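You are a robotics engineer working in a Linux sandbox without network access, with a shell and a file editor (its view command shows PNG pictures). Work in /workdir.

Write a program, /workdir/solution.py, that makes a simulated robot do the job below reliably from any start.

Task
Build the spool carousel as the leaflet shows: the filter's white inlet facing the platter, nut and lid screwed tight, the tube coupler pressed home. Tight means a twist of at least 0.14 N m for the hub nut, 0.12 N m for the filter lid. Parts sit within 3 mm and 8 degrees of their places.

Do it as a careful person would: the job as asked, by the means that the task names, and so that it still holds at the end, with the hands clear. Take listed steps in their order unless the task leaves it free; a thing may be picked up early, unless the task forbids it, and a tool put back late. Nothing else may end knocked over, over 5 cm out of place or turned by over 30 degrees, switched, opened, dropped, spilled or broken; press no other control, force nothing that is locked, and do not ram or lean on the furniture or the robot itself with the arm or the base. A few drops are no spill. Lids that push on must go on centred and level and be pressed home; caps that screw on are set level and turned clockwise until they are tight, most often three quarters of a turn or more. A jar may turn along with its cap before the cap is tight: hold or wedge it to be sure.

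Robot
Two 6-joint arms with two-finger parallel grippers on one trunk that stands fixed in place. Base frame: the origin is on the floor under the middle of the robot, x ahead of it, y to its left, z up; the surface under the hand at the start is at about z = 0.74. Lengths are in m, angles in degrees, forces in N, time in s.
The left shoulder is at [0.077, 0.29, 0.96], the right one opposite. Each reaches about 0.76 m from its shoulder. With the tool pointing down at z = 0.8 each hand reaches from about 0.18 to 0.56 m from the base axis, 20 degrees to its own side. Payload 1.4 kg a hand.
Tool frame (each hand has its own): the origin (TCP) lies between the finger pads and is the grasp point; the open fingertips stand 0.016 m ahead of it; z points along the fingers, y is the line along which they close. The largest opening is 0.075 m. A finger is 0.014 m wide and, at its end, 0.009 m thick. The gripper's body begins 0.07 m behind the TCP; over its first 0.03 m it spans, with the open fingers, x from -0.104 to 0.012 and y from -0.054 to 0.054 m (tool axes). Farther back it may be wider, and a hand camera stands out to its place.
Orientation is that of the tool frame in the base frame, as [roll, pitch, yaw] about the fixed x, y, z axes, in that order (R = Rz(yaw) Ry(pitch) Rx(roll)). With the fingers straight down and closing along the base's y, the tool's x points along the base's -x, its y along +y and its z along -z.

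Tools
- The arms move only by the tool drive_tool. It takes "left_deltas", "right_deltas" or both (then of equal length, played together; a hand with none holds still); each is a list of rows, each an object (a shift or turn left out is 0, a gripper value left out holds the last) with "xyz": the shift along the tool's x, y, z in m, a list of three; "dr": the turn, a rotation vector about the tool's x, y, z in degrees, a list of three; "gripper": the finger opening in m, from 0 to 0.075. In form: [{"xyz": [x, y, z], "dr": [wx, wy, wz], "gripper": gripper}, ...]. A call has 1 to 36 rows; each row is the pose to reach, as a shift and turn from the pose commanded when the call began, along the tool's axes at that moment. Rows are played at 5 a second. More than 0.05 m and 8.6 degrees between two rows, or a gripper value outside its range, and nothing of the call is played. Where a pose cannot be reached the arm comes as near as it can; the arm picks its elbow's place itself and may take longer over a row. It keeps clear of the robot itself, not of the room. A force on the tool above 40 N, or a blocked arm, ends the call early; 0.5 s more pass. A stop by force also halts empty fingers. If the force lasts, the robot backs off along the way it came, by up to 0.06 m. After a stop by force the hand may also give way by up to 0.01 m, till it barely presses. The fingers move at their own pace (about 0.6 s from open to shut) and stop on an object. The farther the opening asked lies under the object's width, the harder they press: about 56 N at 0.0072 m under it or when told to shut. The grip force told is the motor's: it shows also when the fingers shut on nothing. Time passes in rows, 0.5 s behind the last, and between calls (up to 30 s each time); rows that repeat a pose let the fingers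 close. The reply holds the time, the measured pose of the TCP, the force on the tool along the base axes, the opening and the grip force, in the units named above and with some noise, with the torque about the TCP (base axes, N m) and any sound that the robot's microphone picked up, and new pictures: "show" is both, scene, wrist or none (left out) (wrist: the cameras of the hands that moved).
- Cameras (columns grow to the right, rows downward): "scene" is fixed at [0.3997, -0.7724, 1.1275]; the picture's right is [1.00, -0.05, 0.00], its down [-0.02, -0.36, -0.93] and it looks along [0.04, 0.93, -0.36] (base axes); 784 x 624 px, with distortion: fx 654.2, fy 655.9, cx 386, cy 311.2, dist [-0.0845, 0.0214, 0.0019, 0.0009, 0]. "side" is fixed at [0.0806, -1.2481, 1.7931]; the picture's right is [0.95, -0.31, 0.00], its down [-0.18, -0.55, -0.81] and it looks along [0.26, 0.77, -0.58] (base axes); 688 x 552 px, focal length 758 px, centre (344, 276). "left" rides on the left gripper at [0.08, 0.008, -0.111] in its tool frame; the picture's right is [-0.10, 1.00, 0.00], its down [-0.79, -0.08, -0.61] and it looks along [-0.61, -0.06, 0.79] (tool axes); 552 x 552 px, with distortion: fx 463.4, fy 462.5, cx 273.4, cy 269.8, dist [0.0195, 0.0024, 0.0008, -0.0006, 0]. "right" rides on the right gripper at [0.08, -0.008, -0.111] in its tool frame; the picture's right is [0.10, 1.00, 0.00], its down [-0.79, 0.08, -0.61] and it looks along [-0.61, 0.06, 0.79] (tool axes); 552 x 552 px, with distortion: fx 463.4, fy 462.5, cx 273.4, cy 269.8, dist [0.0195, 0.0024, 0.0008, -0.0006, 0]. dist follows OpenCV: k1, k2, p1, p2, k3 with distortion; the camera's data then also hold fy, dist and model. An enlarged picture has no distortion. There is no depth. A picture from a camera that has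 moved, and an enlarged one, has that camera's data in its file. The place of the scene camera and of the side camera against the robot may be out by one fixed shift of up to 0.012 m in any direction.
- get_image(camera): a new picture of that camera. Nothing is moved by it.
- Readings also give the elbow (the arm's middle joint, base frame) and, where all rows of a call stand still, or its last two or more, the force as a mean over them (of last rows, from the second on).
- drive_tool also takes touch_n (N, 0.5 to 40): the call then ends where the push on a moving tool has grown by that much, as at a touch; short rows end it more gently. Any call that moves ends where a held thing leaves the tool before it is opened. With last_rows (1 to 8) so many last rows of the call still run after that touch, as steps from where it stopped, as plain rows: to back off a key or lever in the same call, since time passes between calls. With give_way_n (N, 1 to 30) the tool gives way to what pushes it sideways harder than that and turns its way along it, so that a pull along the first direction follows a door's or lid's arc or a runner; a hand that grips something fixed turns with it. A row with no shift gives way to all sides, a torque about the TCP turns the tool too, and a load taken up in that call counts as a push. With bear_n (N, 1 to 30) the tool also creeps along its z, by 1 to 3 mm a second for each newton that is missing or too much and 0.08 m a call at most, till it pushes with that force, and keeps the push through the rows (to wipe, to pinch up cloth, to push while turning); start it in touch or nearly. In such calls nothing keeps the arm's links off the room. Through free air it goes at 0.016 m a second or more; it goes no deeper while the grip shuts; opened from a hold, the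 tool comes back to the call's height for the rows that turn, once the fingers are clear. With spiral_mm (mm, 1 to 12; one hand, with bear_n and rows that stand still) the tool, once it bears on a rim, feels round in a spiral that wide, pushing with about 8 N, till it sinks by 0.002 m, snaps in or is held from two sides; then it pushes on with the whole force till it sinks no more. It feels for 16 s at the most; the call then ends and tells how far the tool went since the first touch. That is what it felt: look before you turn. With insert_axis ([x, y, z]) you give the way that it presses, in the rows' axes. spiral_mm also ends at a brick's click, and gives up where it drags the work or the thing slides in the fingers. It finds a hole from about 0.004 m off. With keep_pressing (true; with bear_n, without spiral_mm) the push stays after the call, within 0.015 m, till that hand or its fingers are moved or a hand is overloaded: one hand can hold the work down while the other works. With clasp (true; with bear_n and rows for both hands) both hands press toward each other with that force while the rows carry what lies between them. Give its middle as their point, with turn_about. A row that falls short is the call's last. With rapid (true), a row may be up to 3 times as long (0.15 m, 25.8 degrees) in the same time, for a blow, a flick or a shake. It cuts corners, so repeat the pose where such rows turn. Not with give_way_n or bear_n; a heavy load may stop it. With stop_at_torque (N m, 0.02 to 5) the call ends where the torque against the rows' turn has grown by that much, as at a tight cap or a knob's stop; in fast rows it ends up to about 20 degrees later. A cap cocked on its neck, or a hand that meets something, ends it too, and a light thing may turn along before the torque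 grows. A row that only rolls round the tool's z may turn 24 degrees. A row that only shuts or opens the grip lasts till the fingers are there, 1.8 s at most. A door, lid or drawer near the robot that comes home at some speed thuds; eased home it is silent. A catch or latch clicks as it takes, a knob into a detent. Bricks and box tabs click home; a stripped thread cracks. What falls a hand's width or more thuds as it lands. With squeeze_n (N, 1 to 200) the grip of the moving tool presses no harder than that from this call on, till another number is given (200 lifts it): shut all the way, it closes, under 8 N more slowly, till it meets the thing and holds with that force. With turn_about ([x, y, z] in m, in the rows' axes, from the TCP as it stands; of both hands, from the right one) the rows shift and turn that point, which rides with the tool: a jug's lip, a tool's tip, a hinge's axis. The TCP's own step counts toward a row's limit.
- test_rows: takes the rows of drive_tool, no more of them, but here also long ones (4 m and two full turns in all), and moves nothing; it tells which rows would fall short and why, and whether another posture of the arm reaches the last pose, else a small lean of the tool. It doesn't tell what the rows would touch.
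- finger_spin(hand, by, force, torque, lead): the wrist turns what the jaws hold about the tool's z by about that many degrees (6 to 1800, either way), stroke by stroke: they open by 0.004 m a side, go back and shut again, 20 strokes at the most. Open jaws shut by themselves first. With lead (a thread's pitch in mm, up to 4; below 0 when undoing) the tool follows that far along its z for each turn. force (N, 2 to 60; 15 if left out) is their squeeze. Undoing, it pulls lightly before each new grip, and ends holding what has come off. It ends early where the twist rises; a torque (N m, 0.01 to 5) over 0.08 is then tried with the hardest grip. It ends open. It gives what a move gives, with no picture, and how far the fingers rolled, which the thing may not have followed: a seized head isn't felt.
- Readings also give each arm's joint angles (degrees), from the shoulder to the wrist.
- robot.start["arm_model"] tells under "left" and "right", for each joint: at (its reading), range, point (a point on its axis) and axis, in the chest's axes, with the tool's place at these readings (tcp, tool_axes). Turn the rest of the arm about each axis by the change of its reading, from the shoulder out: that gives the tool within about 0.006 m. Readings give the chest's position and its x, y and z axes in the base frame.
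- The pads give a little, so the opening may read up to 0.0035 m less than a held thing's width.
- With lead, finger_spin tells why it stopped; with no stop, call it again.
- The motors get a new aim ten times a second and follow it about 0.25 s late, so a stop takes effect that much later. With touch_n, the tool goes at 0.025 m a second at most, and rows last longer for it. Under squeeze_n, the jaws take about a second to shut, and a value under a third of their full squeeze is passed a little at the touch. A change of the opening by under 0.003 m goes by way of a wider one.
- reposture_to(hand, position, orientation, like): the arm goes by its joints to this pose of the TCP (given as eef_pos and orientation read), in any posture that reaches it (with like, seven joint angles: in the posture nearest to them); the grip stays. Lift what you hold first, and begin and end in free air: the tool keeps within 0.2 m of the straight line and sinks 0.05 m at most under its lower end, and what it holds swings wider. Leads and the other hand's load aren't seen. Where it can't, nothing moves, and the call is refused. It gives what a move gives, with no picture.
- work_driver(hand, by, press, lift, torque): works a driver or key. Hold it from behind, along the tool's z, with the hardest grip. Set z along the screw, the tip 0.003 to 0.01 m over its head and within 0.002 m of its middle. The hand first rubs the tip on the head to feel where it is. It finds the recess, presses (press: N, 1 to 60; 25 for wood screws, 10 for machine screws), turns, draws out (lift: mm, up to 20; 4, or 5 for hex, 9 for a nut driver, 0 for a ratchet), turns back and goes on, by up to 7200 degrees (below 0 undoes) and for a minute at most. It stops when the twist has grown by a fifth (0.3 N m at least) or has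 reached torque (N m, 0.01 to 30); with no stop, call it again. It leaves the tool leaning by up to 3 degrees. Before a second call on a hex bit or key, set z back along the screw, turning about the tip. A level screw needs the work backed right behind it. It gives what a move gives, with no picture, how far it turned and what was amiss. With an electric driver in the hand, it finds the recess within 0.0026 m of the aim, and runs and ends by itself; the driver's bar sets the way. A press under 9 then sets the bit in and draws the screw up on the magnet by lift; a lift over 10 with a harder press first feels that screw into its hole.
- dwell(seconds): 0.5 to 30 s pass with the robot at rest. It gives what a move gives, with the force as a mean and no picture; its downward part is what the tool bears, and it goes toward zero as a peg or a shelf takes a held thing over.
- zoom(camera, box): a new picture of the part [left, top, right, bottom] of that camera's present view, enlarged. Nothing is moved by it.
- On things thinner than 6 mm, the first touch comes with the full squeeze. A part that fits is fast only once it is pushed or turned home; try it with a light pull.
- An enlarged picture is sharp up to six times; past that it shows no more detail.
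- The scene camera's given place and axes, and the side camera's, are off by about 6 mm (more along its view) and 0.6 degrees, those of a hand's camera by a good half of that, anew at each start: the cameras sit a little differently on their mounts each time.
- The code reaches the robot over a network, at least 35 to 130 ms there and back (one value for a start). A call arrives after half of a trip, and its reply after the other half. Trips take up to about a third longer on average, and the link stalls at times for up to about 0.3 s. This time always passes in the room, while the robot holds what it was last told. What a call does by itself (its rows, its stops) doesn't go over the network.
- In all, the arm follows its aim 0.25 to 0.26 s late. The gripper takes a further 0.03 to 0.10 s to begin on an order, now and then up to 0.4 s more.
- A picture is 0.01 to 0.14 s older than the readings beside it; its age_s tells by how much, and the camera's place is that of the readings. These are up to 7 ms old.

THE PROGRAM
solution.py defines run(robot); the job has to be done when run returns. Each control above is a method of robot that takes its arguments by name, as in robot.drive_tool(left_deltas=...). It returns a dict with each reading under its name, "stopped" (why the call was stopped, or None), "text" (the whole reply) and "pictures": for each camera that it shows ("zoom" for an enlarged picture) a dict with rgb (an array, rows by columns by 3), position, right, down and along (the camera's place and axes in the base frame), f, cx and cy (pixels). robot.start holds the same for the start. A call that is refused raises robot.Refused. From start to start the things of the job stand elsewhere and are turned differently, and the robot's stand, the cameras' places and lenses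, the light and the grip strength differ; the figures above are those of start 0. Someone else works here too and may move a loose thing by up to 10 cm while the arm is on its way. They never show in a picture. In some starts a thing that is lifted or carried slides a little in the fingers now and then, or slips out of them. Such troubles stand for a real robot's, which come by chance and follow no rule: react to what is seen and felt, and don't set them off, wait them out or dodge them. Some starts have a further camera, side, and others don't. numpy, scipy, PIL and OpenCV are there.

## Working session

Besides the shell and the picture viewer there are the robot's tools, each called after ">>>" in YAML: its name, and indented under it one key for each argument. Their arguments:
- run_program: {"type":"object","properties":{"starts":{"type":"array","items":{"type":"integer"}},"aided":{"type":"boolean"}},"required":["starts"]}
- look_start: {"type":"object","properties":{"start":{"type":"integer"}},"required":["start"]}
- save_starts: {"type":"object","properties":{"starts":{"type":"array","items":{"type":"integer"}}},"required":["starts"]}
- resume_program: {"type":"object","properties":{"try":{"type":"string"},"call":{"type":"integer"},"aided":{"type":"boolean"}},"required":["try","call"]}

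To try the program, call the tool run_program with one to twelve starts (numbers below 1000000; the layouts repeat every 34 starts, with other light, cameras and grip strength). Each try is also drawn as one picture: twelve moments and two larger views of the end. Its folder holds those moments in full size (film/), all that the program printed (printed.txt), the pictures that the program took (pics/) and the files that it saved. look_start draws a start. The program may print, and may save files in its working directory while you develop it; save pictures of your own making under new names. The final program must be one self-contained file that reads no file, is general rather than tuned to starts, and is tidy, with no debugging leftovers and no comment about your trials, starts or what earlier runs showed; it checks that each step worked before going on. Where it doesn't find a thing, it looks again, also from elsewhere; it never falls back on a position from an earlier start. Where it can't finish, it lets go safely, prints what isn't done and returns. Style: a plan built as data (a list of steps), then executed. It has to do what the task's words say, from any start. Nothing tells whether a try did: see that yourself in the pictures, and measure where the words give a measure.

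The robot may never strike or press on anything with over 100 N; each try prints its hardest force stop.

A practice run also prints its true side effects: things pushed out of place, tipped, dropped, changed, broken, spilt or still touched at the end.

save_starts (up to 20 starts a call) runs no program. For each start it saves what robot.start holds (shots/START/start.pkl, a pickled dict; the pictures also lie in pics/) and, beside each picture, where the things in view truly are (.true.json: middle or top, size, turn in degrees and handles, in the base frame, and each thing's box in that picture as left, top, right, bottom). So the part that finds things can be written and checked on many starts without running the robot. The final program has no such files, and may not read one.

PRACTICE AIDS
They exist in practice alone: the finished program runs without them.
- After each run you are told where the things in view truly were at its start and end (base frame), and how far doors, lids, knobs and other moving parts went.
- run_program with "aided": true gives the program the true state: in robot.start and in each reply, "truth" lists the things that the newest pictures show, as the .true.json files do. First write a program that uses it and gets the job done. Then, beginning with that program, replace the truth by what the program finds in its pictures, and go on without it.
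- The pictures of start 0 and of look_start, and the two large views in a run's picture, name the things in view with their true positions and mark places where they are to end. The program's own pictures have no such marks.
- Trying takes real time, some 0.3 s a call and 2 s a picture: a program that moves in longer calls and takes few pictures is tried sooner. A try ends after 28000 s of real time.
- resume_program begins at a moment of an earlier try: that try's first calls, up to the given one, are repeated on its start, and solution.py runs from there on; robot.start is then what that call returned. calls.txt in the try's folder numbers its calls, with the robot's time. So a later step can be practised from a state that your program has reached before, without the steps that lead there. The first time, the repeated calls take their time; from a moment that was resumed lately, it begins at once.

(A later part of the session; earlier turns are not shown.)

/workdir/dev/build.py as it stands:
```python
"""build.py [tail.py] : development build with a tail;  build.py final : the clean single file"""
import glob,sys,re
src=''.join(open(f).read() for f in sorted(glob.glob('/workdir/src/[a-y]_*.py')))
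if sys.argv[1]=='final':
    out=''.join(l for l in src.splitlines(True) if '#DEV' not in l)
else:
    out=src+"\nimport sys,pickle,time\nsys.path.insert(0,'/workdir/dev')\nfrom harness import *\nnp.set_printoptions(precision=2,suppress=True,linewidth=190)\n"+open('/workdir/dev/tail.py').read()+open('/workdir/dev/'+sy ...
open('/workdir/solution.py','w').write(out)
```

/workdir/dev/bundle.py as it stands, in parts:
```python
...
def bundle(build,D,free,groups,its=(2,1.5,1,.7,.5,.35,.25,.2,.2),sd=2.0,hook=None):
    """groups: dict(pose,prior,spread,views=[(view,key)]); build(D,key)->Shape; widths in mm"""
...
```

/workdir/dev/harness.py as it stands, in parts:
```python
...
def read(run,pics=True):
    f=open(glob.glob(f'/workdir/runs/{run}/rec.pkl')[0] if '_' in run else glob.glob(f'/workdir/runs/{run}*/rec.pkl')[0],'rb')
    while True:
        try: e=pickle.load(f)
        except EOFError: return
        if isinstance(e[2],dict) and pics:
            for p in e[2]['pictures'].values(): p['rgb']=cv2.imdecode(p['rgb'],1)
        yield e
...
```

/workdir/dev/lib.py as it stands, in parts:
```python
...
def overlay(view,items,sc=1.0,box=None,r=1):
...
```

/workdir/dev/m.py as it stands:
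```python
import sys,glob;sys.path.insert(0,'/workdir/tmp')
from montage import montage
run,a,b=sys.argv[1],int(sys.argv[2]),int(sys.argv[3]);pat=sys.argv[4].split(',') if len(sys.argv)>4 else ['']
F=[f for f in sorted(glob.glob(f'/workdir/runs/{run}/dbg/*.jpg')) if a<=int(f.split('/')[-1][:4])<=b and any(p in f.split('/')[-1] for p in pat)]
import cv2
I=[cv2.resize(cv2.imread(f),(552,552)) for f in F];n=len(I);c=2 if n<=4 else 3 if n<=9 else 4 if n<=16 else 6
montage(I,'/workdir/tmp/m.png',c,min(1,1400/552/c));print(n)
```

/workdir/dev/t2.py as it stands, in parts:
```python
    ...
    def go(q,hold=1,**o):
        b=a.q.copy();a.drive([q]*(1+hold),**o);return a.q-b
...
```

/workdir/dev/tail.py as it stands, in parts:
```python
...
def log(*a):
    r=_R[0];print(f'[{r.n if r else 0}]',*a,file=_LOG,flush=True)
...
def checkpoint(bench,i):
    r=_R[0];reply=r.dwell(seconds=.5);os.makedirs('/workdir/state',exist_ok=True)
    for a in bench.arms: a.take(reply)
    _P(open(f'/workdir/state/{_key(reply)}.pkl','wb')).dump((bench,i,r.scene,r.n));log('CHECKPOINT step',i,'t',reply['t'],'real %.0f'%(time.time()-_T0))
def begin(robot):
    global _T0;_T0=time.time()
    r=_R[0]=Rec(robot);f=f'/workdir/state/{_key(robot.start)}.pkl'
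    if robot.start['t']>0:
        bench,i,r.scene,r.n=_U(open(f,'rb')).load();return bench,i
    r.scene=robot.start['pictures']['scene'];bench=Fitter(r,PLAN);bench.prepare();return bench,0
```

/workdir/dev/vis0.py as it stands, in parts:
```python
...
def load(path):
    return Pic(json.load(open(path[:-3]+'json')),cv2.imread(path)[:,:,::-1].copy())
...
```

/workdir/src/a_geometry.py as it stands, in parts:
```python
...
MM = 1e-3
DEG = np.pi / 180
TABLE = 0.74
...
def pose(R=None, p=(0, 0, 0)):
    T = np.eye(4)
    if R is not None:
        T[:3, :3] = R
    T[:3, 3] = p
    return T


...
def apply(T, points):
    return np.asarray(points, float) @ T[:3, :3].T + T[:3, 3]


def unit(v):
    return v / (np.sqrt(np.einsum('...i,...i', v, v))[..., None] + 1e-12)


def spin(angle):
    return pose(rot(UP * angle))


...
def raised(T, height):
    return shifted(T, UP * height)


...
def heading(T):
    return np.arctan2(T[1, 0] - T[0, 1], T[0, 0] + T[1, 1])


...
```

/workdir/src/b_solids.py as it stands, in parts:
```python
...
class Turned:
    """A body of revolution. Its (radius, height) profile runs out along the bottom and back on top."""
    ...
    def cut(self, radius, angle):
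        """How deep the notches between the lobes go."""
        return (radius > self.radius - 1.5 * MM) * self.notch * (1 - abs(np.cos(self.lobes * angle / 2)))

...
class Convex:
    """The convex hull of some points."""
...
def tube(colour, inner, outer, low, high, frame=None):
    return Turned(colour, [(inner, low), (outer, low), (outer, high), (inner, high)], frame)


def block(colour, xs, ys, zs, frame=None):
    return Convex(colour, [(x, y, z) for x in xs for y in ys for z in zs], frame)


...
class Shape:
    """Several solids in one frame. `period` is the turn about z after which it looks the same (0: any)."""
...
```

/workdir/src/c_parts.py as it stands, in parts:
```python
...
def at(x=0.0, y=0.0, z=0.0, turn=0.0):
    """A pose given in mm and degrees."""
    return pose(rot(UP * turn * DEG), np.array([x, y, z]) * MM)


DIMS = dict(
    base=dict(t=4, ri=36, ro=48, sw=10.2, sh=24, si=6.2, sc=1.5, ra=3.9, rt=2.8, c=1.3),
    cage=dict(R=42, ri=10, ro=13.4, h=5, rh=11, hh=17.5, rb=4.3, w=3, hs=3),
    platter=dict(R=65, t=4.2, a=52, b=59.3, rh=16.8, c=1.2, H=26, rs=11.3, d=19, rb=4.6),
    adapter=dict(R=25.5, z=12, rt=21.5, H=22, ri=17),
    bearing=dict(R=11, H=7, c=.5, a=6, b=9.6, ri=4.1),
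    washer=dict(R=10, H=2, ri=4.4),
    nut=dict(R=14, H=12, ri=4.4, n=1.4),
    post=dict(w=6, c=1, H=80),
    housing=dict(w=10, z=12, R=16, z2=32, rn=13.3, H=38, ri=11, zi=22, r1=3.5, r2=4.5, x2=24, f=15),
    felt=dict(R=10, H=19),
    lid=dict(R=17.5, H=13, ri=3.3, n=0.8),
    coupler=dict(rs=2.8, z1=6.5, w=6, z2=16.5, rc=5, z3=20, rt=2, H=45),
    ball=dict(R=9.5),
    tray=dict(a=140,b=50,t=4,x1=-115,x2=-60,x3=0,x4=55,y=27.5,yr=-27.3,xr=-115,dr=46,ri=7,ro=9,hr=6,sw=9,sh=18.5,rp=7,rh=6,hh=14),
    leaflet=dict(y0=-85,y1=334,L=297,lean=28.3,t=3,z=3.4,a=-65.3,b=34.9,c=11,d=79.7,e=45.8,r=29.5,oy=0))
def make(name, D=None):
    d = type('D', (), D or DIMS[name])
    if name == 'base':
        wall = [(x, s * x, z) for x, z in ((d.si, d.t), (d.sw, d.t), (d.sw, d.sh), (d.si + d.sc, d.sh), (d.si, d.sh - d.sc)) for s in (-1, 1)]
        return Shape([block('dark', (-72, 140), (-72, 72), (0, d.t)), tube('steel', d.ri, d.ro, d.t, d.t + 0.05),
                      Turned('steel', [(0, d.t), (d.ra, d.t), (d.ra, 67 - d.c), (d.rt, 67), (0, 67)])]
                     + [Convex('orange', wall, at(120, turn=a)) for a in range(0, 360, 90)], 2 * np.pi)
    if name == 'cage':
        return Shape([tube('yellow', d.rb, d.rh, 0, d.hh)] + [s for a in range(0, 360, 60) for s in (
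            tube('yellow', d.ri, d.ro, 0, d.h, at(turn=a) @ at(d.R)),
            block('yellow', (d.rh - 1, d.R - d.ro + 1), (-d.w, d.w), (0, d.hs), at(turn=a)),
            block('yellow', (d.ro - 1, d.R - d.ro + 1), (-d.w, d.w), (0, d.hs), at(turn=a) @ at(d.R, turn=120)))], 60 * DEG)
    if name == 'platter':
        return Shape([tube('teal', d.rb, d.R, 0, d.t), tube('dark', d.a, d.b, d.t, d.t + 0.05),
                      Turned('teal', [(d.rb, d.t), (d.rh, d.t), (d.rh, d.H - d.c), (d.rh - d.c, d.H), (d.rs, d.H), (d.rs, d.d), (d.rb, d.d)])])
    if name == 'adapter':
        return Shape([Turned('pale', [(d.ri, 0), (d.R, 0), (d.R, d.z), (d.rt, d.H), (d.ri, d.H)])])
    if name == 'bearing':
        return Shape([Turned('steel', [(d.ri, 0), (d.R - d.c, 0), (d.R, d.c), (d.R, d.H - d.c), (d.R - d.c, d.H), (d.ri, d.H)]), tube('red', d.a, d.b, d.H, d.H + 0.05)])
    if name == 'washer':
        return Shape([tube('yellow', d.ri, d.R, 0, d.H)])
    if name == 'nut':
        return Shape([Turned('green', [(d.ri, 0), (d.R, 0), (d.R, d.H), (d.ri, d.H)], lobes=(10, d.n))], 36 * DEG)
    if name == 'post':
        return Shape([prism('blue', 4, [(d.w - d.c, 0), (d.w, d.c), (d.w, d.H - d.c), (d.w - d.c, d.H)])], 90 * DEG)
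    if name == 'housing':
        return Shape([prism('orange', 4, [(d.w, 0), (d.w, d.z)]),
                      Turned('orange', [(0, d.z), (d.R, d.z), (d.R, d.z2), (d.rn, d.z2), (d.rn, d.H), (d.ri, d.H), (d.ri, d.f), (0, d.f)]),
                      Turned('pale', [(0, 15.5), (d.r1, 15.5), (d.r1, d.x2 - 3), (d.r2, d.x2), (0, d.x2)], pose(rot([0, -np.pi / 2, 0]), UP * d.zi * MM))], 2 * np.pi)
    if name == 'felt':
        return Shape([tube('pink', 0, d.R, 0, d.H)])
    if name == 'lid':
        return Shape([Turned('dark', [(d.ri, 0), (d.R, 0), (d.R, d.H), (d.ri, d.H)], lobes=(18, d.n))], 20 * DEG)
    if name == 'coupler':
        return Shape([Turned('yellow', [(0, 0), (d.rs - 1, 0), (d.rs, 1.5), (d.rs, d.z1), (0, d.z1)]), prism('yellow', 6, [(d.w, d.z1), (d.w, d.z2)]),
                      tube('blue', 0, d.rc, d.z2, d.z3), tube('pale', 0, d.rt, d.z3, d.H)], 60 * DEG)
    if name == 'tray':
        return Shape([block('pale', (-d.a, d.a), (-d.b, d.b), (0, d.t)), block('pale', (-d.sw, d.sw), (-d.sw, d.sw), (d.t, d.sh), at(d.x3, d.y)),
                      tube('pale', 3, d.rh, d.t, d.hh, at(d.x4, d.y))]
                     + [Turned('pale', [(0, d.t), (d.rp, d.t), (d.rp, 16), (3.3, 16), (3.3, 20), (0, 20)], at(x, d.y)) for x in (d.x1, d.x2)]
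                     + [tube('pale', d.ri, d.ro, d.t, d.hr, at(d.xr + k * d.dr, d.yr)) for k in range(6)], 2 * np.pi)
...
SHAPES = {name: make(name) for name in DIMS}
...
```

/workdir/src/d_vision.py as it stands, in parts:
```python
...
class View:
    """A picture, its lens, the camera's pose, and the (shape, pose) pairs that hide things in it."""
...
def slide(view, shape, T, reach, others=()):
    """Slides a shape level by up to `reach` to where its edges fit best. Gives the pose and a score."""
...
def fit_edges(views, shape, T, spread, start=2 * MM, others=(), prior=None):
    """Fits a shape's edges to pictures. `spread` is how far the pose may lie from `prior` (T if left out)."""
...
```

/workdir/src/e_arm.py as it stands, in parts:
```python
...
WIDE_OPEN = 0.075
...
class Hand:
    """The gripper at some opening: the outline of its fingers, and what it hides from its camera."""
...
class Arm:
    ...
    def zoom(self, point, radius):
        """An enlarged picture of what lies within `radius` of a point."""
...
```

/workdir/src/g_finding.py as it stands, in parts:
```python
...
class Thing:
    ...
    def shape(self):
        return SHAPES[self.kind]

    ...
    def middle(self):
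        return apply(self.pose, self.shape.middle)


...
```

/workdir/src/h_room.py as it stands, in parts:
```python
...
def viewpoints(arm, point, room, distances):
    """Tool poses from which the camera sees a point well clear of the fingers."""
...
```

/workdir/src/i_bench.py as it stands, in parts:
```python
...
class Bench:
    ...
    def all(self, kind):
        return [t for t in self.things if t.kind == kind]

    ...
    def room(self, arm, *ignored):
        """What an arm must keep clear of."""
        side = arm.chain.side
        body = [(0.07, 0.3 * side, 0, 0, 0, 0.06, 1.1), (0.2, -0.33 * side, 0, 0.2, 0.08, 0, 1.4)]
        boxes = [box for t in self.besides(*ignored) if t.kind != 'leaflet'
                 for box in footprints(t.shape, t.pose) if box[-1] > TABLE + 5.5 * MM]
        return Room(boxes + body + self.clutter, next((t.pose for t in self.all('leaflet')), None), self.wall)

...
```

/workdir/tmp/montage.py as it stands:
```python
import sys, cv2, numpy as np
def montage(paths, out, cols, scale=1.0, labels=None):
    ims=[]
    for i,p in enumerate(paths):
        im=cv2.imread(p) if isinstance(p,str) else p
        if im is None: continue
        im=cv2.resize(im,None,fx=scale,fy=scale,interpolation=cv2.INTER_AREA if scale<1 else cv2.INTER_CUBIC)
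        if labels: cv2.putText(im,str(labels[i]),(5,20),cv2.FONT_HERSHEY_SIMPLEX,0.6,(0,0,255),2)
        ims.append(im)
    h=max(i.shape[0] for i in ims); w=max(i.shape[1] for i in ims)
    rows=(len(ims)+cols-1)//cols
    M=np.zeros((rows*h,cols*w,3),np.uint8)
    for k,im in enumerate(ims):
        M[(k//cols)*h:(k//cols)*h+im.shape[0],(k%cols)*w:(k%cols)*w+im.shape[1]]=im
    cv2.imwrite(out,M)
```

```bash
cd /workdir; cut -d' ' -f2- runs/016_start3/log.txt
```

```text
eps 0 lag  0.26  1.08 -1.02  0.70  0.41  0.07 | dwell  0.01  0.03 -0.05  0.01 -0.01 -0.09 | ratchet  0.04 -0.04  0.06 -0.11  0.02  0.04 | J3 -0.01  0.00 -0.01  0.10 -0.01
eps 0 lag  0.36  1.03 -1.09  0.71  0.36  0.37 | dwell  0.02  0.04 -0.06  0.02  0.00  0.02 | ratchet  0.03  0.04 -0.09  0.04  0.00  0.03 | J3 -0.01  0.00 -0.04 -0.03  0.00
eps 1e-05 lag  0.36  1.14 -1.06  0.57  0.35  0.36 | dwell  0.02  0.03 -0.07  0.04  0.00  0.02 | ratchet  0.03  0.04 -0.08  0.04 -0.01 -0.07 | J3  0.03 -0.03 -0.03 -0.03 -0.02
eps 1e-05 lag  0.28  0.88 -0.48  0.15  0.37  0.38 | dwell  0.02  0.03 -0.07  0.04  0.00  0.02 | ratchet  0.03  0.06 -0.12  0.05  0.00  0.03 | J3  0.00 -0.04 -0.01 -0.03 -0.03
eps 0.001 lag  0.19  0.88 -0.56  0.20  0.15  0.19 | dwell  0.02  0.04 -0.06  0.02  0.00  0.02 | ratchet  0.03  0.06 -0.12  0.05  0.00  0.03 | J3  0.00 -0.06  0.00 -0.01 -0.04
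eps 0.001 lag  0.26  0.83 -0.44  0.06  0.37  0.26 | dwell  0.02 -0.05  0.07 -0.12  0.01  0.02 | ratchet  0.03  0.05 -0.09  0.04  0.00  0.03 | J3  0.00 -0.01 -0.04 -0.02 -0.01
eps 0.01 lag  0.43  0.70 -0.57  0.34  0.57  0.33 | dwell  0.03  0.04 -0.06  0.02 -0.01 -0.07 | ratchet  0.03  0.06 -0.12  0.05  0.00  0.03 | J3 -0.02 -0.04  0.00 -0.04 -0.01
eps 0.01 lag  0.21  0.59 -0.49  0.24  0.28  0.21 | dwell  0.03  0.25 -0.32  0.16 -0.02 -0.06 | ratchet -0.00 -0.04 -0.02 -0.04  0.01 -0.00 | J3  0.00 -0.11  0.08  0.00  0.00
eps 0.03 lag  0.53  1.02 -0.77  0.51  0.45  0.44 | dwell  0.14  0.42 -0.38  0.38  0.15  0.05 | ratchet  0.03  0.06 -0.04 -0.02  0.00  0.03 | J3 -0.01 -0.03 -0.01  0.02  0.00
eps 0.03 lag  0.27  0.68 -0.37  0.12  0.27  0.27 | dwell  0.01  0.11 -0.11  0.10 -0.01  0.01 | ratchet  0.04  0.06 -0.06  0.00 -0.01 -0.06 | J3 -0.02 -0.05  0.02  0.00 -0.01
to mid -0.10 -0.05 -0.04  0.08 -0.11 -0.10
mid -0.03  0.05 -0.05  0.00 -0.00 -0.03 | lag  0.16 -0.12 -0.04 -0.05  0.14  0.16
mid -0.03 -0.02  0.03 -0.01 -0.00 -0.03 | lag  0.13 -0.16 -0.01 -0.10  0.08  0.13
mid  0.01  0.03 -0.06  0.03  0.00  0.01 | lag  0.18 -0.12 -0.01 -0.07  0.14  0.18
mid  0.00  0.00  0.00  0.00  0.00  0.00 | lag  0.12 -0.18  0.05 -0.13  0.08  0.12
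mid -0.01  0.02 -0.05  0.03 -0.00 -0.01 | lag  0.19 -0.14  0.04 -0.10  0.14  0.19
mid  0.00  0.00  0.00  0.00  0.00  0.00 | lag  0.13 -0.20  0.10 -0.16  0.08  0.13
mid  0.01  0.03 -0.04  0.01  0.00  0.01 | lag  0.18 -0.17  0.08 -0.12  0.14  0.18
mid  0.01 -0.10  0.11 -0.11  0.01  0.00 | lag  0.12 -0.13  0.03 -0.06  0.07  0.12
mid -0.01  0.02 -0.03  0.01 -0.00 -0.01 | lag  0.19 -0.09 -0.00 -0.01  0.13  0.19
mid  0.01  0.01 -0.01  0.00  0.00  0.01 | lag  0.11 -0.16  0.07 -0.08  0.07  0.11
mid -0.01  0.02 -0.05  0.03 -0.00 -0.01 | lag  0.18 -0.11  0.06 -0.05  0.13  0.18
mid  0.00  0.00  0.00  0.00  0.00  0.00 | lag  0.12 -0.17  0.12 -0.11  0.07  0.12
mid  0.00 -0.05  0.06 -0.00  0.00  0.00 | lag  0.18 -0.06  0.00 -0.05  0.13  0.18
mid -0.01  0.02 -0.03  0.01 -0.00 -0.01 | lag  0.13 -0.14  0.09 -0.12  0.07  0.13
mid  0.05  0.01 -0.02  0.01  0.00  0.05 | lag  0.14 -0.09  0.04 -0.06  0.13  0.14
mid  0.01  0.01 -0.01  0.00  0.00  0.01 | lag  0.07 -0.16  0.12 -0.13  0.07  0.07
loop  0.00  0.00  0.00  0.00  0.00  0.00 | -0.19  0.13 -0.13  0.14 -0.10 -0.09
loop  0.23  0.46 -0.42  0.31  0.31  0.27 | -0.05  0.17 -0.26  0.45 -0.02 -0.05
loop  0.42  0.85 -0.78  0.57  0.57  0.49 | -0.10  0.30 -0.35  0.50 -0.03 -0.09
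loop  0.55  1.11 -1.02  0.74  0.74  0.65 |  0.17  0.35 -0.34  0.48  0.28  0.07
loop  0.60  1.20 -1.10  0.80  0.80  0.70 |  0.17  0.69 -0.59  0.59  0.29  0.48
loop  0.55  1.11 -1.02  0.74  0.74  0.65 |  0.18  0.72 -0.64  0.60  0.29  0.48
loop  0.42  0.85 -0.78  0.57  0.57  0.49 |  0.17  0.76 -0.98  0.81  0.30  0.47
loop  0.23  0.46 -0.42  0.31  0.31  0.27 |  0.04  0.81 -1.03  0.80  0.20  0.44
loop  0.00  0.00  0.00  0.00  0.00  0.00 | -0.14  0.71 -0.88  0.44  0.10 -0.04
loop -0.23 -0.46  0.42 -0.31 -0.31 -0.27 | -0.16  0.72 -0.63  0.37  0.07 -0.06
loop -0.42 -0.85  0.78 -0.57 -0.57 -0.49 | -0.28  0.46 -0.23  0.11 -0.16 -0.48
loop -0.55 -1.11  1.02 -0.74 -0.74 -0.65 | -0.46 -0.14  0.35 -0.40 -0.31 -0.56
loop -0.60 -1.20  1.10 -0.80 -0.80 -0.70 | -0.49 -0.35  0.69 -0.52 -0.31 -0.59
loop -0.55 -1.11  1.02 -0.74 -0.74 -0.65 | -0.49 -0.35  0.69 -0.52 -0.31 -0.59
loop -0.42 -0.85  0.78 -0.57 -0.57 -0.49 | -0.47 -0.39  0.74 -0.55 -0.41 -0.57
loop -0.23 -0.46  0.42 -0.31 -0.31 -0.27 | -0.34 -0.27  0.47 -0.09 -0.34 -0.54
loop  0.00  0.00  0.00  0.00  0.00  0.00 | -0.26 -0.35  0.49 -0.22 -0.32 -0.56
loop  0.23  0.46 -0.42  0.31  0.31  0.27 | -0.15 -0.05 -0.16  0.23 -0.19 -0.15
loop  0.42  0.85 -0.78  0.57  0.57  0.49 | -0.09  0.48 -0.43  0.49 -0.05 -0.19
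loop  0.55  1.11 -1.02  0.74  0.74  0.65 |  0.00  0.58 -0.57  0.54 -0.05 -0.09
loop  0.60  1.20 -1.10  0.80  0.80  0.70 |  0.01  0.60 -0.63  0.58 -0.05 -0.09
loop  0.55  1.11 -1.02  0.74  0.74  0.65 |  0.06  0.63 -0.73  0.64 -0.04 -0.03
loop  0.42  0.85 -0.78  0.57  0.57  0.49 |  0.07  0.66 -0.77  0.65 -0.04 -0.03
loop  0.23  0.46 -0.42  0.31  0.31  0.27 |  0.07  0.58 -0.72  0.48 -0.01 -0.03
loop  0.00  0.00  0.00  0.00  0.00  0.00 | -0.12  0.54 -0.63  0.42 -0.11 -0.02
```

```bash
cd /workdir
cat > dev/t3.py <<'E'
def run(robot):
    bench,first=begin(robot);checkpoint(bench,0);out=[]
    todo=[t for t in bench.things if t.kind not in('leaflet','ball')]+bench.all('ball')[:2]
    for arm in bench.arms[::-1]:
        for t in todo:
            if (t.middle[1]<0)!=(arm.name=='right'): continue
            pts=[(t.middle,t.shape.size+.012)]
            if t.kind=='base': pts=[(apply(t.pose,[0,0,.035]),.06),(apply(t.pose,[.12,0,.012]),.035)]
            if t.kind=='tray': pts=[(apply(t.pose,[x,.0,.01]),.06) for x in(-.09,.03)]
            for p,r in pts:
                P=viewpoints(arm,p,bench.room(arm),(.17,.21,.26))
                if not len(P): continue
                d=(P@arm.camera)[:,:3,3]-p;u=unit(d);ch=[np.argmin(np.linalg.norm(d,axis=1)*10+abs(u[:,2]-.85))]
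                while len(ch)<4: ch.append((np.linalg.norm(u[:,None]-u[ch],axis=2).min(1)-2*np.linalg.norm(d,axis=1)).argmax())
                for T in P[ch]:
                    with suppress(Trouble):
                        bench.go(arm,T,WIDE_OPEN,show=False);v=arm.zoom(p,r);out.append((t.kind,bench.things.index(t),v.source[0],v.place,v.tool,arm.white))
    pickle.dump((out,[(t.kind,t.pose) for t in bench.things]),open('close.pkl','wb'))
E
python3 dev/build.py t3.py
```

```text
(no output)
```

>>> run_program:
  starts: [3,5]

```text
start 3: the program ran to its end; ended at 558 s after 187 calls; force stops 0; side effects: none; picture: runs/017_start3/film.png
truly, at the start (base frame, m): carousel base middle [0.368, 0.1, 0.773], turned -87.0 degrees; ball cage middle [0.292, 0.416, 0.749], turned -137.0 degrees; steel ball middle [0.528, 0.087, 0.755], turned -41.0 degrees; steel ball middle [0.55, -0.024, 0.749], turned 157.0 degrees; steel ball middle [0.444, -0.17, 0.749], turned 165.0 degrees; steel ball middle [0.419, -0.04, 0.749], turned -122.0 degrees; steel ball middle [0.259, -0.107, 0.749], turned -74.0 degrees; steel ball middle [0.482, 0.075, 0.755], turned -147.0 degrees; spool platter middle [0.47, 0.466, 0.753], turned -9.0 degrees; ball bearing middle [0.55, 0.264, 0.759], turned -90.0 degrees; hub adapter middle [0.425, -0.108, 0.751], turned 90.0 degrees; brass washer middle [0.55, 0.209, 0.757], turned -90.0 degrees; filter post middle [0.55, 0.149, 0.786], turned -90.0 degrees; filter housing middle [0.319, -0.157, 0.759], turned 33.0 degrees; felt wiper middle [0.355, -0.094, 0.749], turned -8.0 degrees; hub nut middle [0.577, -0.109, 0.746], turned 1.0 degrees
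truly, at the end (base frame, m): carousel base middle [0.368, 0.1, 0.773], turned -87.0 degrees; ball cage middle [0.292, 0.416, 0.749], turned -137.0 degrees; steel ball middle [0.528, 0.087, 0.755], turned -41.0 degrees; steel ball middle [0.55, -0.024, 0.749], turned 157.0 degrees; steel ball middle [0.444, -0.17, 0.749], turned 165.0 degrees; steel ball middle [0.419, -0.04, 0.749], turned -122.0 degrees; steel ball middle [0.259, -0.107, 0.749], turned -74.0 degrees; steel ball middle [0.482, 0.075, 0.755], turned -147.0 degrees; spool platter middle [0.47, 0.466, 0.753], turned -9.0 degrees; ball bearing middle [0.55, 0.264, 0.759], turned -90.0 degrees; hub adapter middle [0.425, -0.108, 0.751], turned 90.0 degrees; brass washer middle [0.55, 0.209, 0.757], turned -90.0 degrees; filter post middle [0.55, 0.149, 0.786], turned -90.0 degrees; filter housing middle [0.319, -0.157, 0.759], turned 33.0 degrees; felt wiper middle [0.355, -0.094, 0.749], turned -8.0 degrees; hub nut middle [0.577, -0.109, 0.746], turned 1.0 degrees

start 5: the program ran to its end; ended at 518 s after 185 calls; force stops 0; side effects: none; picture: runs/017_start5/film.png
truly, at the start (base frame, m): carousel base middle [0.362, 0.113, 0.773], turned 102.0 degrees; ball cage middle [0.354, 0.417, 0.749], turned -83.0 degrees; steel ball middle [0.353, 0.28, 0.749], turned 17.0 degrees; steel ball middle [0.629, 0.352, 0.749], turned -136.0 degrees; steel ball middle [0.541, -0.044, 0.749], turned -83.0 degrees; steel ball middle [0.469, 0.275, 0.749], turned -25.0 degrees; steel ball middle [0.388, -0.113, 0.749], turned -81.0 degrees; steel ball middle [0.519, -0.102, 0.749], turned 36.0 degrees; spool platter middle [0.5, 0.414, 0.753], turned -86.0 degrees; ball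 bearing middle [0.566, 0.255, 0.759], turned -90.0 degrees; hub adapter middle [0.302, -0.229, 0.751], turned 111.0 degrees; brass washer middle [0.566, 0.2, 0.757], turned -90.0 degrees; filter post middle [0.566, 0.14, 0.786], turned -90.0 degrees; filter housing middle [0.363, -0.055, 0.759], turned -163.0 degrees; felt wiper middle [0.309, -0.036, 0.749], turned 132.0 degrees; hub nut middle [0.541, -0.167, 0.746], turned -64.0 degrees
truly, at the end (base frame, m): carousel base middle [0.362, 0.113, 0.773], turned 102.0 degrees; ball cage middle [0.354, 0.417, 0.749], turned -83.0 degrees; steel ball middle [0.353, 0.28, 0.749], turned 17.0 degrees; steel ball middle [0.629, 0.352, 0.749], turned -136.0 degrees; steel ball middle [0.541, -0.044, 0.749], turned -83.0 degrees; steel ball middle [0.469, 0.275, 0.749], turned -25.0 degrees; steel ball middle [0.388, -0.113, 0.749], turned -81.0 degrees; steel ball middle [0.519, -0.102, 0.749], turned 36.0 degrees; spool platter middle [0.5, 0.414, 0.753], turned -86.0 degrees; ball bearing middle [0.566, 0.255, 0.759], turned -90.0 degrees; hub adapter middle [0.302, -0.229, 0.751], turned 111.0 degrees; brass washer middle [0.566, 0.2, 0.757], turned -90.0 degrees; filter post middle [0.566, 0.14, 0.786], turned -90.0 degrees; filter housing middle [0.363, -0.055, 0.759], turned -163.0 degrees; felt wiper middle [0.309, -0.036, 0.749], turned 132.0 degrees; hub nut middle [0.541, -0.167, 0.746], turned -64.0 degrees
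```

```bash
cd /workdir; export OMP_NUM_THREADS=1 OPENBLAS_NUM_THREADS=1; cat > dev/close.py <<'E'
from bundle import *
def closeups(runs=('017_start3','017_start5')):
    G={}
    for run in runs:
        out,things=pickle.load(open(f'/workdir/runs/{run}/close.pkl','rb'))
        for kind,i,pic,place,tool,white in out:
            v=View(pic,place,[(Hand(.075),tool)],white);v.tool=tool
            G.setdefault(kind,{}).setdefault((run,i),dict(pose=things[i][1],views=[],others=[(SHAPES[k],T) for j,(k,T) in enumerate(things) if j!=i and k not in('tray','leaflet','base')]))['views'].append(v)
    return G
def fitview(v,kind,T,others=(),shape=None):
    shape=shape or SHAPES[kind];turns=np.arange(-3,4)*shape.period/7 if 0<shape.period<2 else [0]
    T=max((slide(v,shape,T@spin(t),.012,others) for t in turns),key=lambda p:p[1])[0]
    return fit_edges([v],shape,T,[.005,.005,.0015,.3*DEG,.3*DEG,.2],1.5*MM,others)
if __name__=='__main__':
    G=closeups();I=[];k=int(sys.argv[1])
    for kind in sys.argv[2:]:
        V=[(v,g) for g in G[kind].values() for v in g['views']]
        V.sort(key=lambda x:unit(x[0].eye-x[1]['pose'][:3,3])[2]+3*np.linalg.norm(x[0].eye-x[1]['pose'][:3,3]))
        for v,g in V[:k]:
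            f=fitview(v,kind,g['pose'],g['others']);I.append(overlay(v,[(SHAPES[kind],f.pose)],sc=1.2,box=(apply(f.pose,SHAPES[kind].middle),SHAPES[kind].size*1.08,460)))
    montage(I,'/workdir/tmp/m.png',3)
E
cd dev; python3 close.py 1 bearing washer nut lid felt coupler housing adapter ball
```

```text
(no output)
```

View /workdir/tmp/m.png

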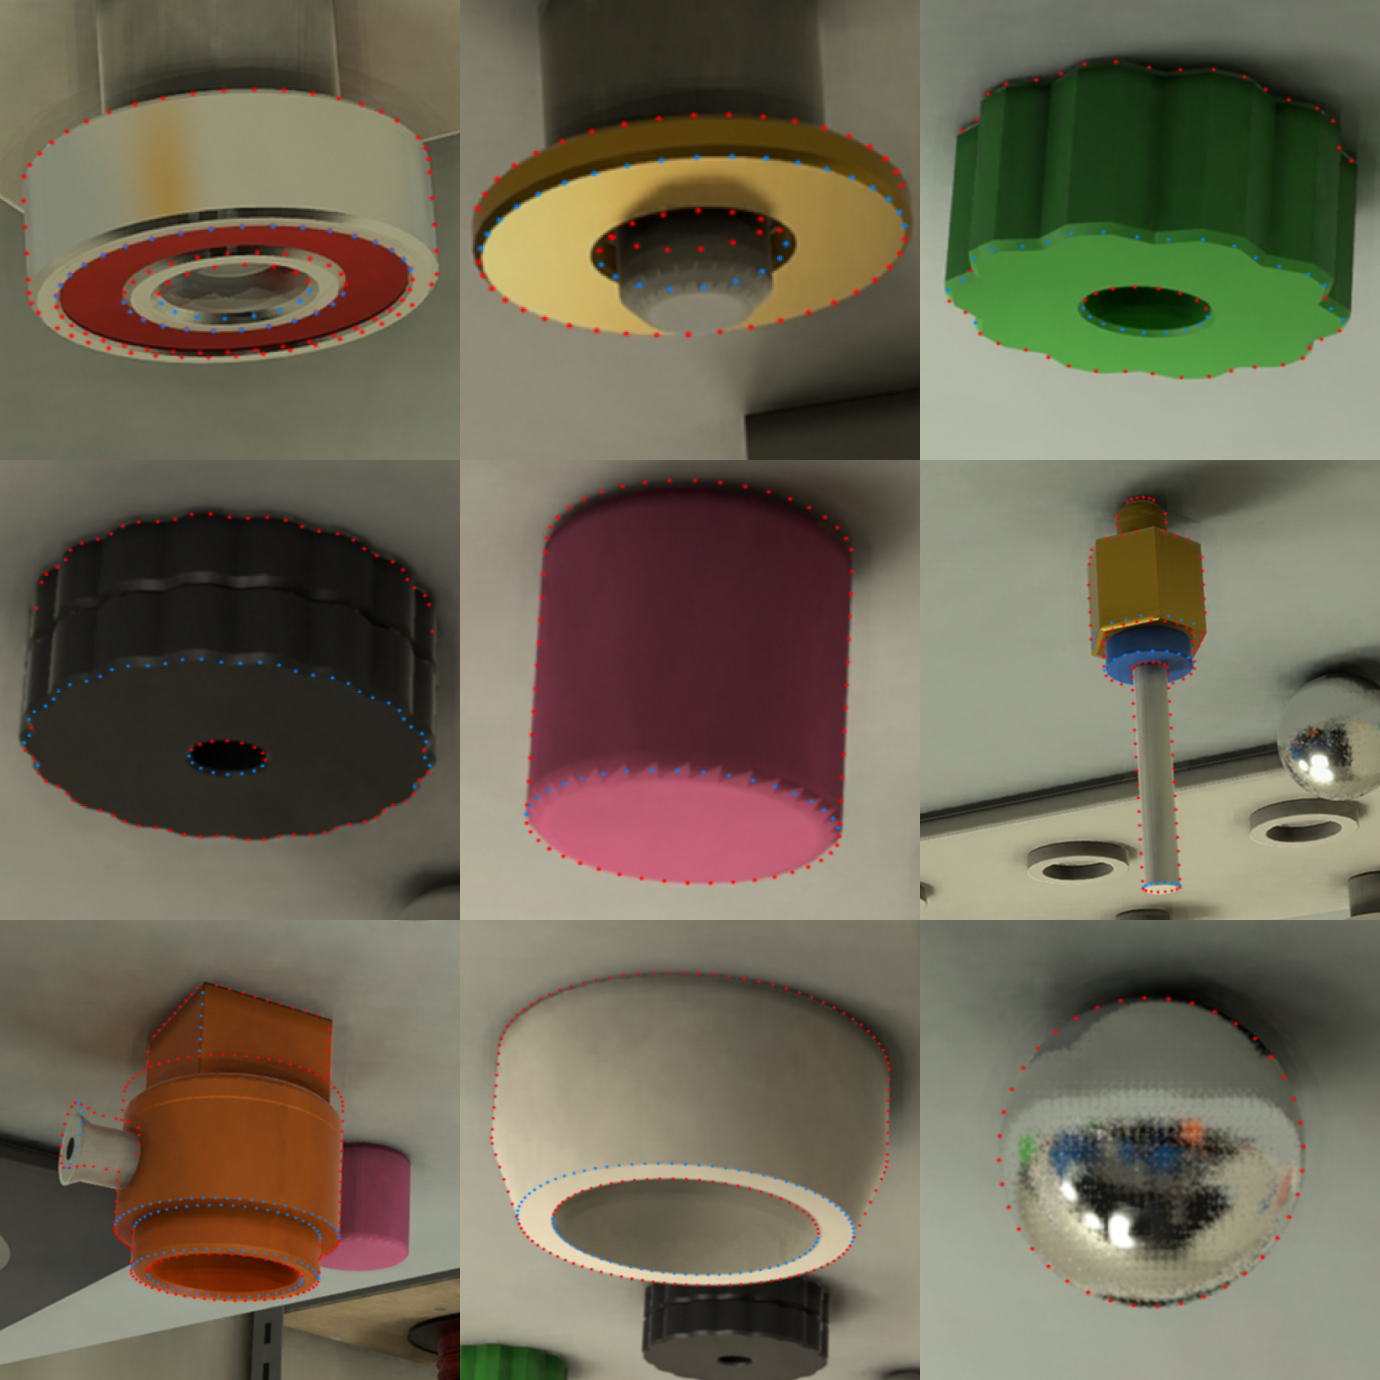

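```bash
cd /workdir; export OMP_NUM_THREADS=1 OPENBLAS_NUM_THREADS=1; python3 - <<'E'
p='src/c_parts.py';s=open(p).read()
s=s.replace("base=dict(t=4, ri=36,","base=dict(t=4, tr=5.5, ri=36,").replace("tube('steel', d.ri, d.ro, d.t, d.t + 0.05)","tube('steel', d.ri, d.ro, d.t, d.tr)")
s=s.replace("washer=dict(R=10, H=2, ri=4.4)","washer=dict(R=10, H=2, ri=4.6, c=.3)").replace("Shape([tube('yellow', d.ri, d.R, 0, d.H)])","Shape([disc('yellow', d.ri, d.R, d.H, d.c)])")
s=s.replace("nut=dict(R=14, H=12, ri=4.4, n=1.4)","nut=dict(R=14, H=12, ri=4.2, n=1.4, c=.4)").replace("Turned('green', [(d.ri, 0), (d.R, 0), (d.R, d.H), (d.ri, d.H)], lobes=(10, d.n))","disc('green', d.ri, d.R, d.H, d.c, lobes=(10, d.n))")
s=s.replace("lid=dict(R=17.5, H=13, ri=3.3, n=0.8)","lid=dict(R=17.5, H=13, ri=3.3, n=0.8, c=.4)").replace("Turned('dark', [(d.ri, 0), (d.R, 0), (d.R, d.H), (d.ri, d.H)], lobes=(18, d.n))","disc('dark', d.ri, d.R, d.H, d.c, lobes=(18, d.n))")
s=s.replace("felt=dict(R=10, H=19)","felt=dict(R=10, H=19, c=1)").replace("Shape([tube('pink', 0, d.R, 0, d.H)])","Shape([disc('pink', 0, d.R, d.H, d.c)])")
s=s.replace("housing=dict(w=10, z=12, R=16, z2=32, rn=13.3, H=38, ri=11, zi=22, r1=3.5, r2=4.5, x2=24, f=15)","housing=dict(w=10, z=15, R=16, z2=32, rn=13.3, H=38, ri=10.8, zi=24.3, r1=4, r2=4.8, x2=24, f=18, c=.6)")
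s=s.replace("[(0, d.z), (d.R, d.z), (d.R, d.z2), (d.rn, d.z2)","[(0, d.z), (d.R - d.c, d.z), (d.R, d.z + d.c), (d.R, d.z2), (d.rn, d.z2)")
s=s.replace("coupler=dict(rs=2.8, z1=6.5, w=6, z2=16.5, rc=5, z3=20, rt=2, H=45)","coupler=dict(rs=2.8, z1=6.5, w=5.6, z2=17.5, rc=4.7, z3=20.5, rt=2, H=45.5)")
s=s.replace("tray=dict(a=140,b=50,t=4,","tray=dict(a=140,b=50,t=6,").replace("ri=7,ro=9,hr=6,","ri=6,ro=9,hr=8,")
open(p,'w').write(s)
p='src/b_solids.py';s=open(p).read()
s=s.replace('''def block(colour''','''def disc(colour, inner, outer, height, chamfer, lobes=(0, 0.0)):
    rim = [(outer - chamfer, 0), (outer, chamfer), (outer, height - chamfer), (outer - chamfer, height)]
    return Turned(colour, [(inner, 0), *rim, (inner, height)], lobes=lobes)


def block(colour''')
s=s.replace("(radius > self.radius - 1.5 * MM)","(radius > self.radius - 2 * MM)")
open(p,'w').write(s)
E
cat > dev/dims3.py <<'E'
from close import *
G=closeups()
def groups(kind):
    out=[]
    for g in G[kind].values():
        T=g['pose'];F=[fitview(v,kind,T,g['others']) for v in g['views']];sh=SHAPES[kind]
        for v,f in zip(g['views'],F):
            z=T[2,3]+0*MM if kind in('bearing','washer','post','ball') else TABLE
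            z={'bearing':.756,'washer':.756,'post':.746}.get(kind,TABLE)
            out.append(dict(pose=f.pose,prior=pose(p=[*f.pose[:2,3],z])@spin(heading(f.pose)),spread=[.005,.005,.001,.3*DEG,.3*DEG,.2],views=[(v,0)],others=g['others']))
    return out
for a in sys.argv[1:]:
    kind,_,fix=a.partition(':');D=dict(DIMS[kind]);gs=groups(kind);print(kind,end=' ')
    bundle(lambda D,k:make(kind,D),D,[n for n in D if n not in fix.split(',')],gs,its=(1,.7,.5,.35,.25,.2,.15,.15,.12),sd=1)
    print('   z',np.array([(g['pose'][2,3]-g['prior'][2,3])/MM for g in gs]).round(1))
E
cd dev; (python3 dims3.py bearing washer nut lid felt coupler housing:f ball > ../tmp/a.txt 2>&1 &) ; python3 dims3.py adapter platter post cage base; sleep 5; cat ../tmp/a.txt
```

```text
adapter med 0.027 p80 0.072 R=25.59(0.01), z=11.55(0.04), rt=21.49(0.01), H=21.57(0.02), ri=17.32(0.01)
   z [-0.7 -0.6 -0.8 -0.5  0.7  0.8  0.3  0.4]
platter med 0.067 p80 0.262 R=64.00(0.06), t=4.39(0.01), a=51.35(0.05), b=59.11(0.05), rh=16.75(0.02), c=0.81(0.06), H=25.94(0.04), rs=11.33(0.03), d=19.05(0.06), rb=4.51(0.03)
   z [ 0.1 -0.5 -0.7  0.6  0.6 -0.6 -0.7  0.2]
post med 0.024 p80 0.083 w=6.04(0.02), c=1.50(0.06), H=80.11(0.23)
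   z [ 0.2  1.2 -0.2 -0.7 -0.6  0.5 -0.6  0.4]
cage med 0.074 p80 0.160 R=41.71(0.08), ri=9.86(0.02), ro=13.39(0.03), h=6.04(0.02), rh=11.48(0.03), hh=17.13(0.06), rb=4.41(0.04), w=2.96(0.01), hs=4.37(0.02)
   z [ 0.3 -0.1 -0.2  1.   0.6 -0.4 -0.3  0.6]
base med 0.029 p80 0.082 t=4.05(0.03), tr=4.10(0.03), ri=36.23(0.01), ro=48.42(0.02), sw=10.31(0.01), sh=24.32(0.04), si=6.28(0.01), sc=1.20(0.03), ra=3.87(0.01), rt=1.09(0.18), c=2.93(0.09)
   z [-1.5 -0.3 -0.3 -0.6 -1.6 -1.  -1.4 -0.5 -0.9 -0.5 -1.  -1.1 -0.3 -1.1 -0.7 -0.1]
bearing med 0.039 p80 0.113 R=10.92(0.02), H=7.04(0.01), c=0.57(0.02), a=5.98(0.01), b=9.42(0.02), ri=4.04(0.01)
   z [-1.8 -1.4 -2.5 -0.9 -1.5 -1.4 -1.9 -1.8]
washer med 0.029 p80 0.086 R=9.83(0.03), H=1.99(0.02), ri=4.56(0.02), c=0.46(0.02)
   z [-0.2 -0.4 -1.4 -0.4  0.9  0.8 -1.1 -0.4]
nut med 0.035 p80 0.105 R=13.97(0.05), H=11.79(0.04), ri=4.36(0.02), n=1.76(0.02), c=0.22(0.03)
   z [ 0.1 -1.1  0.5 -0.4  0.3  0.1 -0.3 -0. ]
lid med 0.018 p80 0.052 R=17.48(0.04), H=12.54(0.04), ri=3.19(0.01), n=0.87(0.01), c=0.43(0.03)
   z [-0.7 -1.1 -1.1 -0.5  0.5  0.2  0.2  1.1]
felt med 0.013 p80 0.037 R=9.90(0.02), H=19.12(0.08), c=0.92(0.04)
   z [-0.5  0.7 -0.8 -0.3 -0.1 -0.3 -0.1  0.7]
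coupler med 0.039 p80 0.097 rs=2.84(0.02), z1=5.99(0.04), w=5.91(0.02), z2=16.91(0.06), rc=4.97(0.01), z3=19.86(0.06), rt=1.98(0.01), H=45.42(0.13)
   z [-0.1 -0.1  0.4  0.3 -0.5 -0.2 -0.9  0.9]
housing med 0.049 p80 0.125 w=10.08(0.02), z=14.41(0.03), R=15.82(0.02), z2=31.81(0.05), rn=13.29(0.02), H=37.36(0.06), ri=10.44(0.02), zi=23.96(0.04), r1=3.94(0.01), r2=4.84(0.02), x2=23.87(0.03), c=0.56(0.03)
   z [ 0.2 -0.7  0.3  0.6 -0.2  0.2 -0.   0.5]
ball med 0.026 p80 0.071 R=9.44(0.02)
   z [-0.9 -1.7 -1.4 -0.8 -0.7  4.3  3.2  4.3 -1.7 -1.3 -0.6 -0.3 -0.7 -0.5 -0.8 -0.5]
```

```bash
cd /workdir; export OMP_NUM_THREADS=1 OPENBLAS_NUM_THREADS=1; python3 - <<'E'
p='src/c_parts.py';s=open(p).read()
s=s.replace("base=dict(t=4, tr=5.5, ri=36, ro=48, sw=10.2, sh=24, si=6.2, sc=1.5, ra=3.9, rt=2.8, c=1.3)","base=dict(t=6, b=2, ri=36, ro=48, sw=10.2, sh=26, si=6.2, sc=1.3, ra=3.9, rt=2.6, c=1.5, H=67, x0=-72, x1=140, y=72, xs=120)")
s=s.replace("block('dark', (-72, 140), (-72, 72), (0, d.t)), tube('steel', d.ri, d.ro, d.t, d.tr)","block('dark', (d.x0, d.x1), (-d.y, d.y), (d.b, d.t)), tube('steel', d.ri, d.ro, d.t, d.t + 0.05)")
s=s.replace("(d.ra, 67 - d.c), (d.rt, 67), (0, 67)","(d.ra, d.H - d.c), (d.rt, d.H), (0, d.H)").replace("Convex('orange', wall, at(120, turn=a))","Convex('orange', wall, at(d.xs, turn=a))")
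s=s.replace("cage=dict(R=42, ri=10, ro=13.4, h=5, rh=11, hh=17.5, rb=4.3, w=3, hs=3)","cage=dict(R=42, ri=10, ro=13.5, h=6, rh=11.8, hh=17.5, rb=4.4, w=3, hs=4.4)")
s=s.replace("a=52, b=59.3","a=52, b=60").replace("ri=17)","ri=17.4)").replace("z1=6.5, w=5.6, z2=17.5, rc=4.7, z3=20.5, rt=2, H=45.5","z1=6, w=6, z2=17, rc=5, z3=20, rt=2, H=46")
open(p,'w').write(s)
p='dev/close.py';s=open(p).read()
s=s.replace("v=View(pic,place,","place=raised(place,.002);tool=raised(tool,.002);v=View(pic,place,")
open(p,'w').write(s)
E
cd dev; (python3 dims3.py bearing washer nut lid felt coupler housing:f ball > ../tmp/a.txt 2>&1 &) ; python3 dims3.py adapter platter post cage base:t; sleep 5; cat ../tmp/a.txt; python3 close.py 2 base cage platter tray
```

```text
adapter med 0.027 p80 0.078 R=25.85(0.01), z=11.60(0.04), rt=21.70(0.01), H=21.77(0.01), ri=17.49(0.01)
   z [-0.6  0.5  0.3 -0.5  0.8  1.6  0.6  0.2]
platter med 0.056 p80 0.178 R=64.77(0.06), t=4.35(0.01), a=52.20(0.04), b=60.12(0.05), rh=16.99(0.02), c=0.66(0.05), H=26.17(0.03), rs=11.47(0.10), d=19.23(0.05), rb=4.58(0.03)
   z [-0.4  0.3 -0.2  0.2  0.1  0.2  0.1  0.2]
post med 0.022 p80 0.072 w=6.09(0.02), c=0.93(0.09), H=80.02(0.23)
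   z [-1.9  0.4  0.2  1.1  1.7  0.1 -0.5 -0.2]
cage med 0.071 p80 0.151 R=42.37(0.11), ri=10.01(0.03), ro=13.59(0.04), h=6.23(0.02), rh=12.13(0.03), hh=16.98(0.06), rb=4.47(0.04), w=3.01(0.01), hs=4.55(0.03)
   z [-0.2  0.2  0.4  0.1  0.   0.4 -0.  -0.2]
base med 0.026 p80 0.068 b=1.88(0.03), ri=36.07(0.06), ro=48.19(0.09), sw=10.20(0.02), sh=26.04(0.04), si=6.15(0.02), sc=1.14(0.03), ra=3.85(0.01), rt=2.98(0.08), c=1.54(0.12), H=67.24(0.12), x0=-71.22(0.14), x1=140.06(0.25), y=71.38(0.13), xs=120.41(0.22)
   z [-0.7  0.2  0.2 -0.1 -0.5 -0.3 -0.4  1.  -0.   0.1 -0.5 -0.2  0.2 -0.2  1.   0.3]
bearing med 0.035 p80 0.104 R=11.02(0.01), H=7.02(0.01), c=0.58(0.02), a=6.02(0.01), b=9.43(0.01), ri=4.06(0.01)
   z [-0.4 -0.4 -0.9  0.8 -0.2  0.2 -0.9 -0.7]
washer med 0.025 p80 0.067 R=9.93(0.02), H=2.01(0.02), ri=4.61(0.01), c=0.46(0.02)
   z [ 0.5  0.9 -0.2 -0.5 -1.4  1.8  0.1  0. ]
nut med 0.036 p80 0.106 R=14.22(0.05), H=12.01(0.04), ri=4.43(0.02), n=1.77(0.02), c=0.26(0.03)
   z [-0.3 -0.5  0.6  0.2 -0.1  0.1  0.3  0.6]
lid med 0.023 p80 0.067 R=17.66(0.04), H=12.71(0.04), ri=3.24(0.01), n=0.88(0.01), c=0.46(0.03)
   z [-0.3 -0.  -0.  -2.9  0.9  1.1  0.9  0.9]
felt med 0.014 p80 0.035 R=10.03(0.02), H=19.37(0.08), c=0.93(0.04)
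   z [-0.6  0.8  0.3 -0.5 -0.   0.1  0.7  0.2]
coupler med 0.037 p80 0.095 rs=2.95(0.03), z1=5.74(0.03), w=6.05(0.02), z2=16.87(0.05), rc=5.06(0.01), z3=19.87(0.06), rt=2.01(0.01), H=45.91(0.13)
   z [-0.6 -0.6  1.1  1.  -0.6  0.5 -0.2  0.4]
housing med 0.049 p80 0.121 w=10.21(0.02), z=14.59(0.06), R=16.02(0.03), z2=32.25(0.06), rn=13.45(0.02), H=37.81(0.07), ri=10.57(0.02), zi=24.28(0.05), r1=3.99(0.02), r2=4.92(0.02), x2=24.18(0.04), c=0.60(0.06)
   z [-0.1  0.1  0.6  0.8 -0.3  1.1  0.6  0.2]
ball med 0.028 p80 0.073 R=9.62(0.02)
   z [-0.8 -1.  -1.1 -2.1  0.6  4.8  3.7  3.5 -2.3 -0.8 -0.   0.1 -0.3 -0.1 -0.1 -0.1]
```

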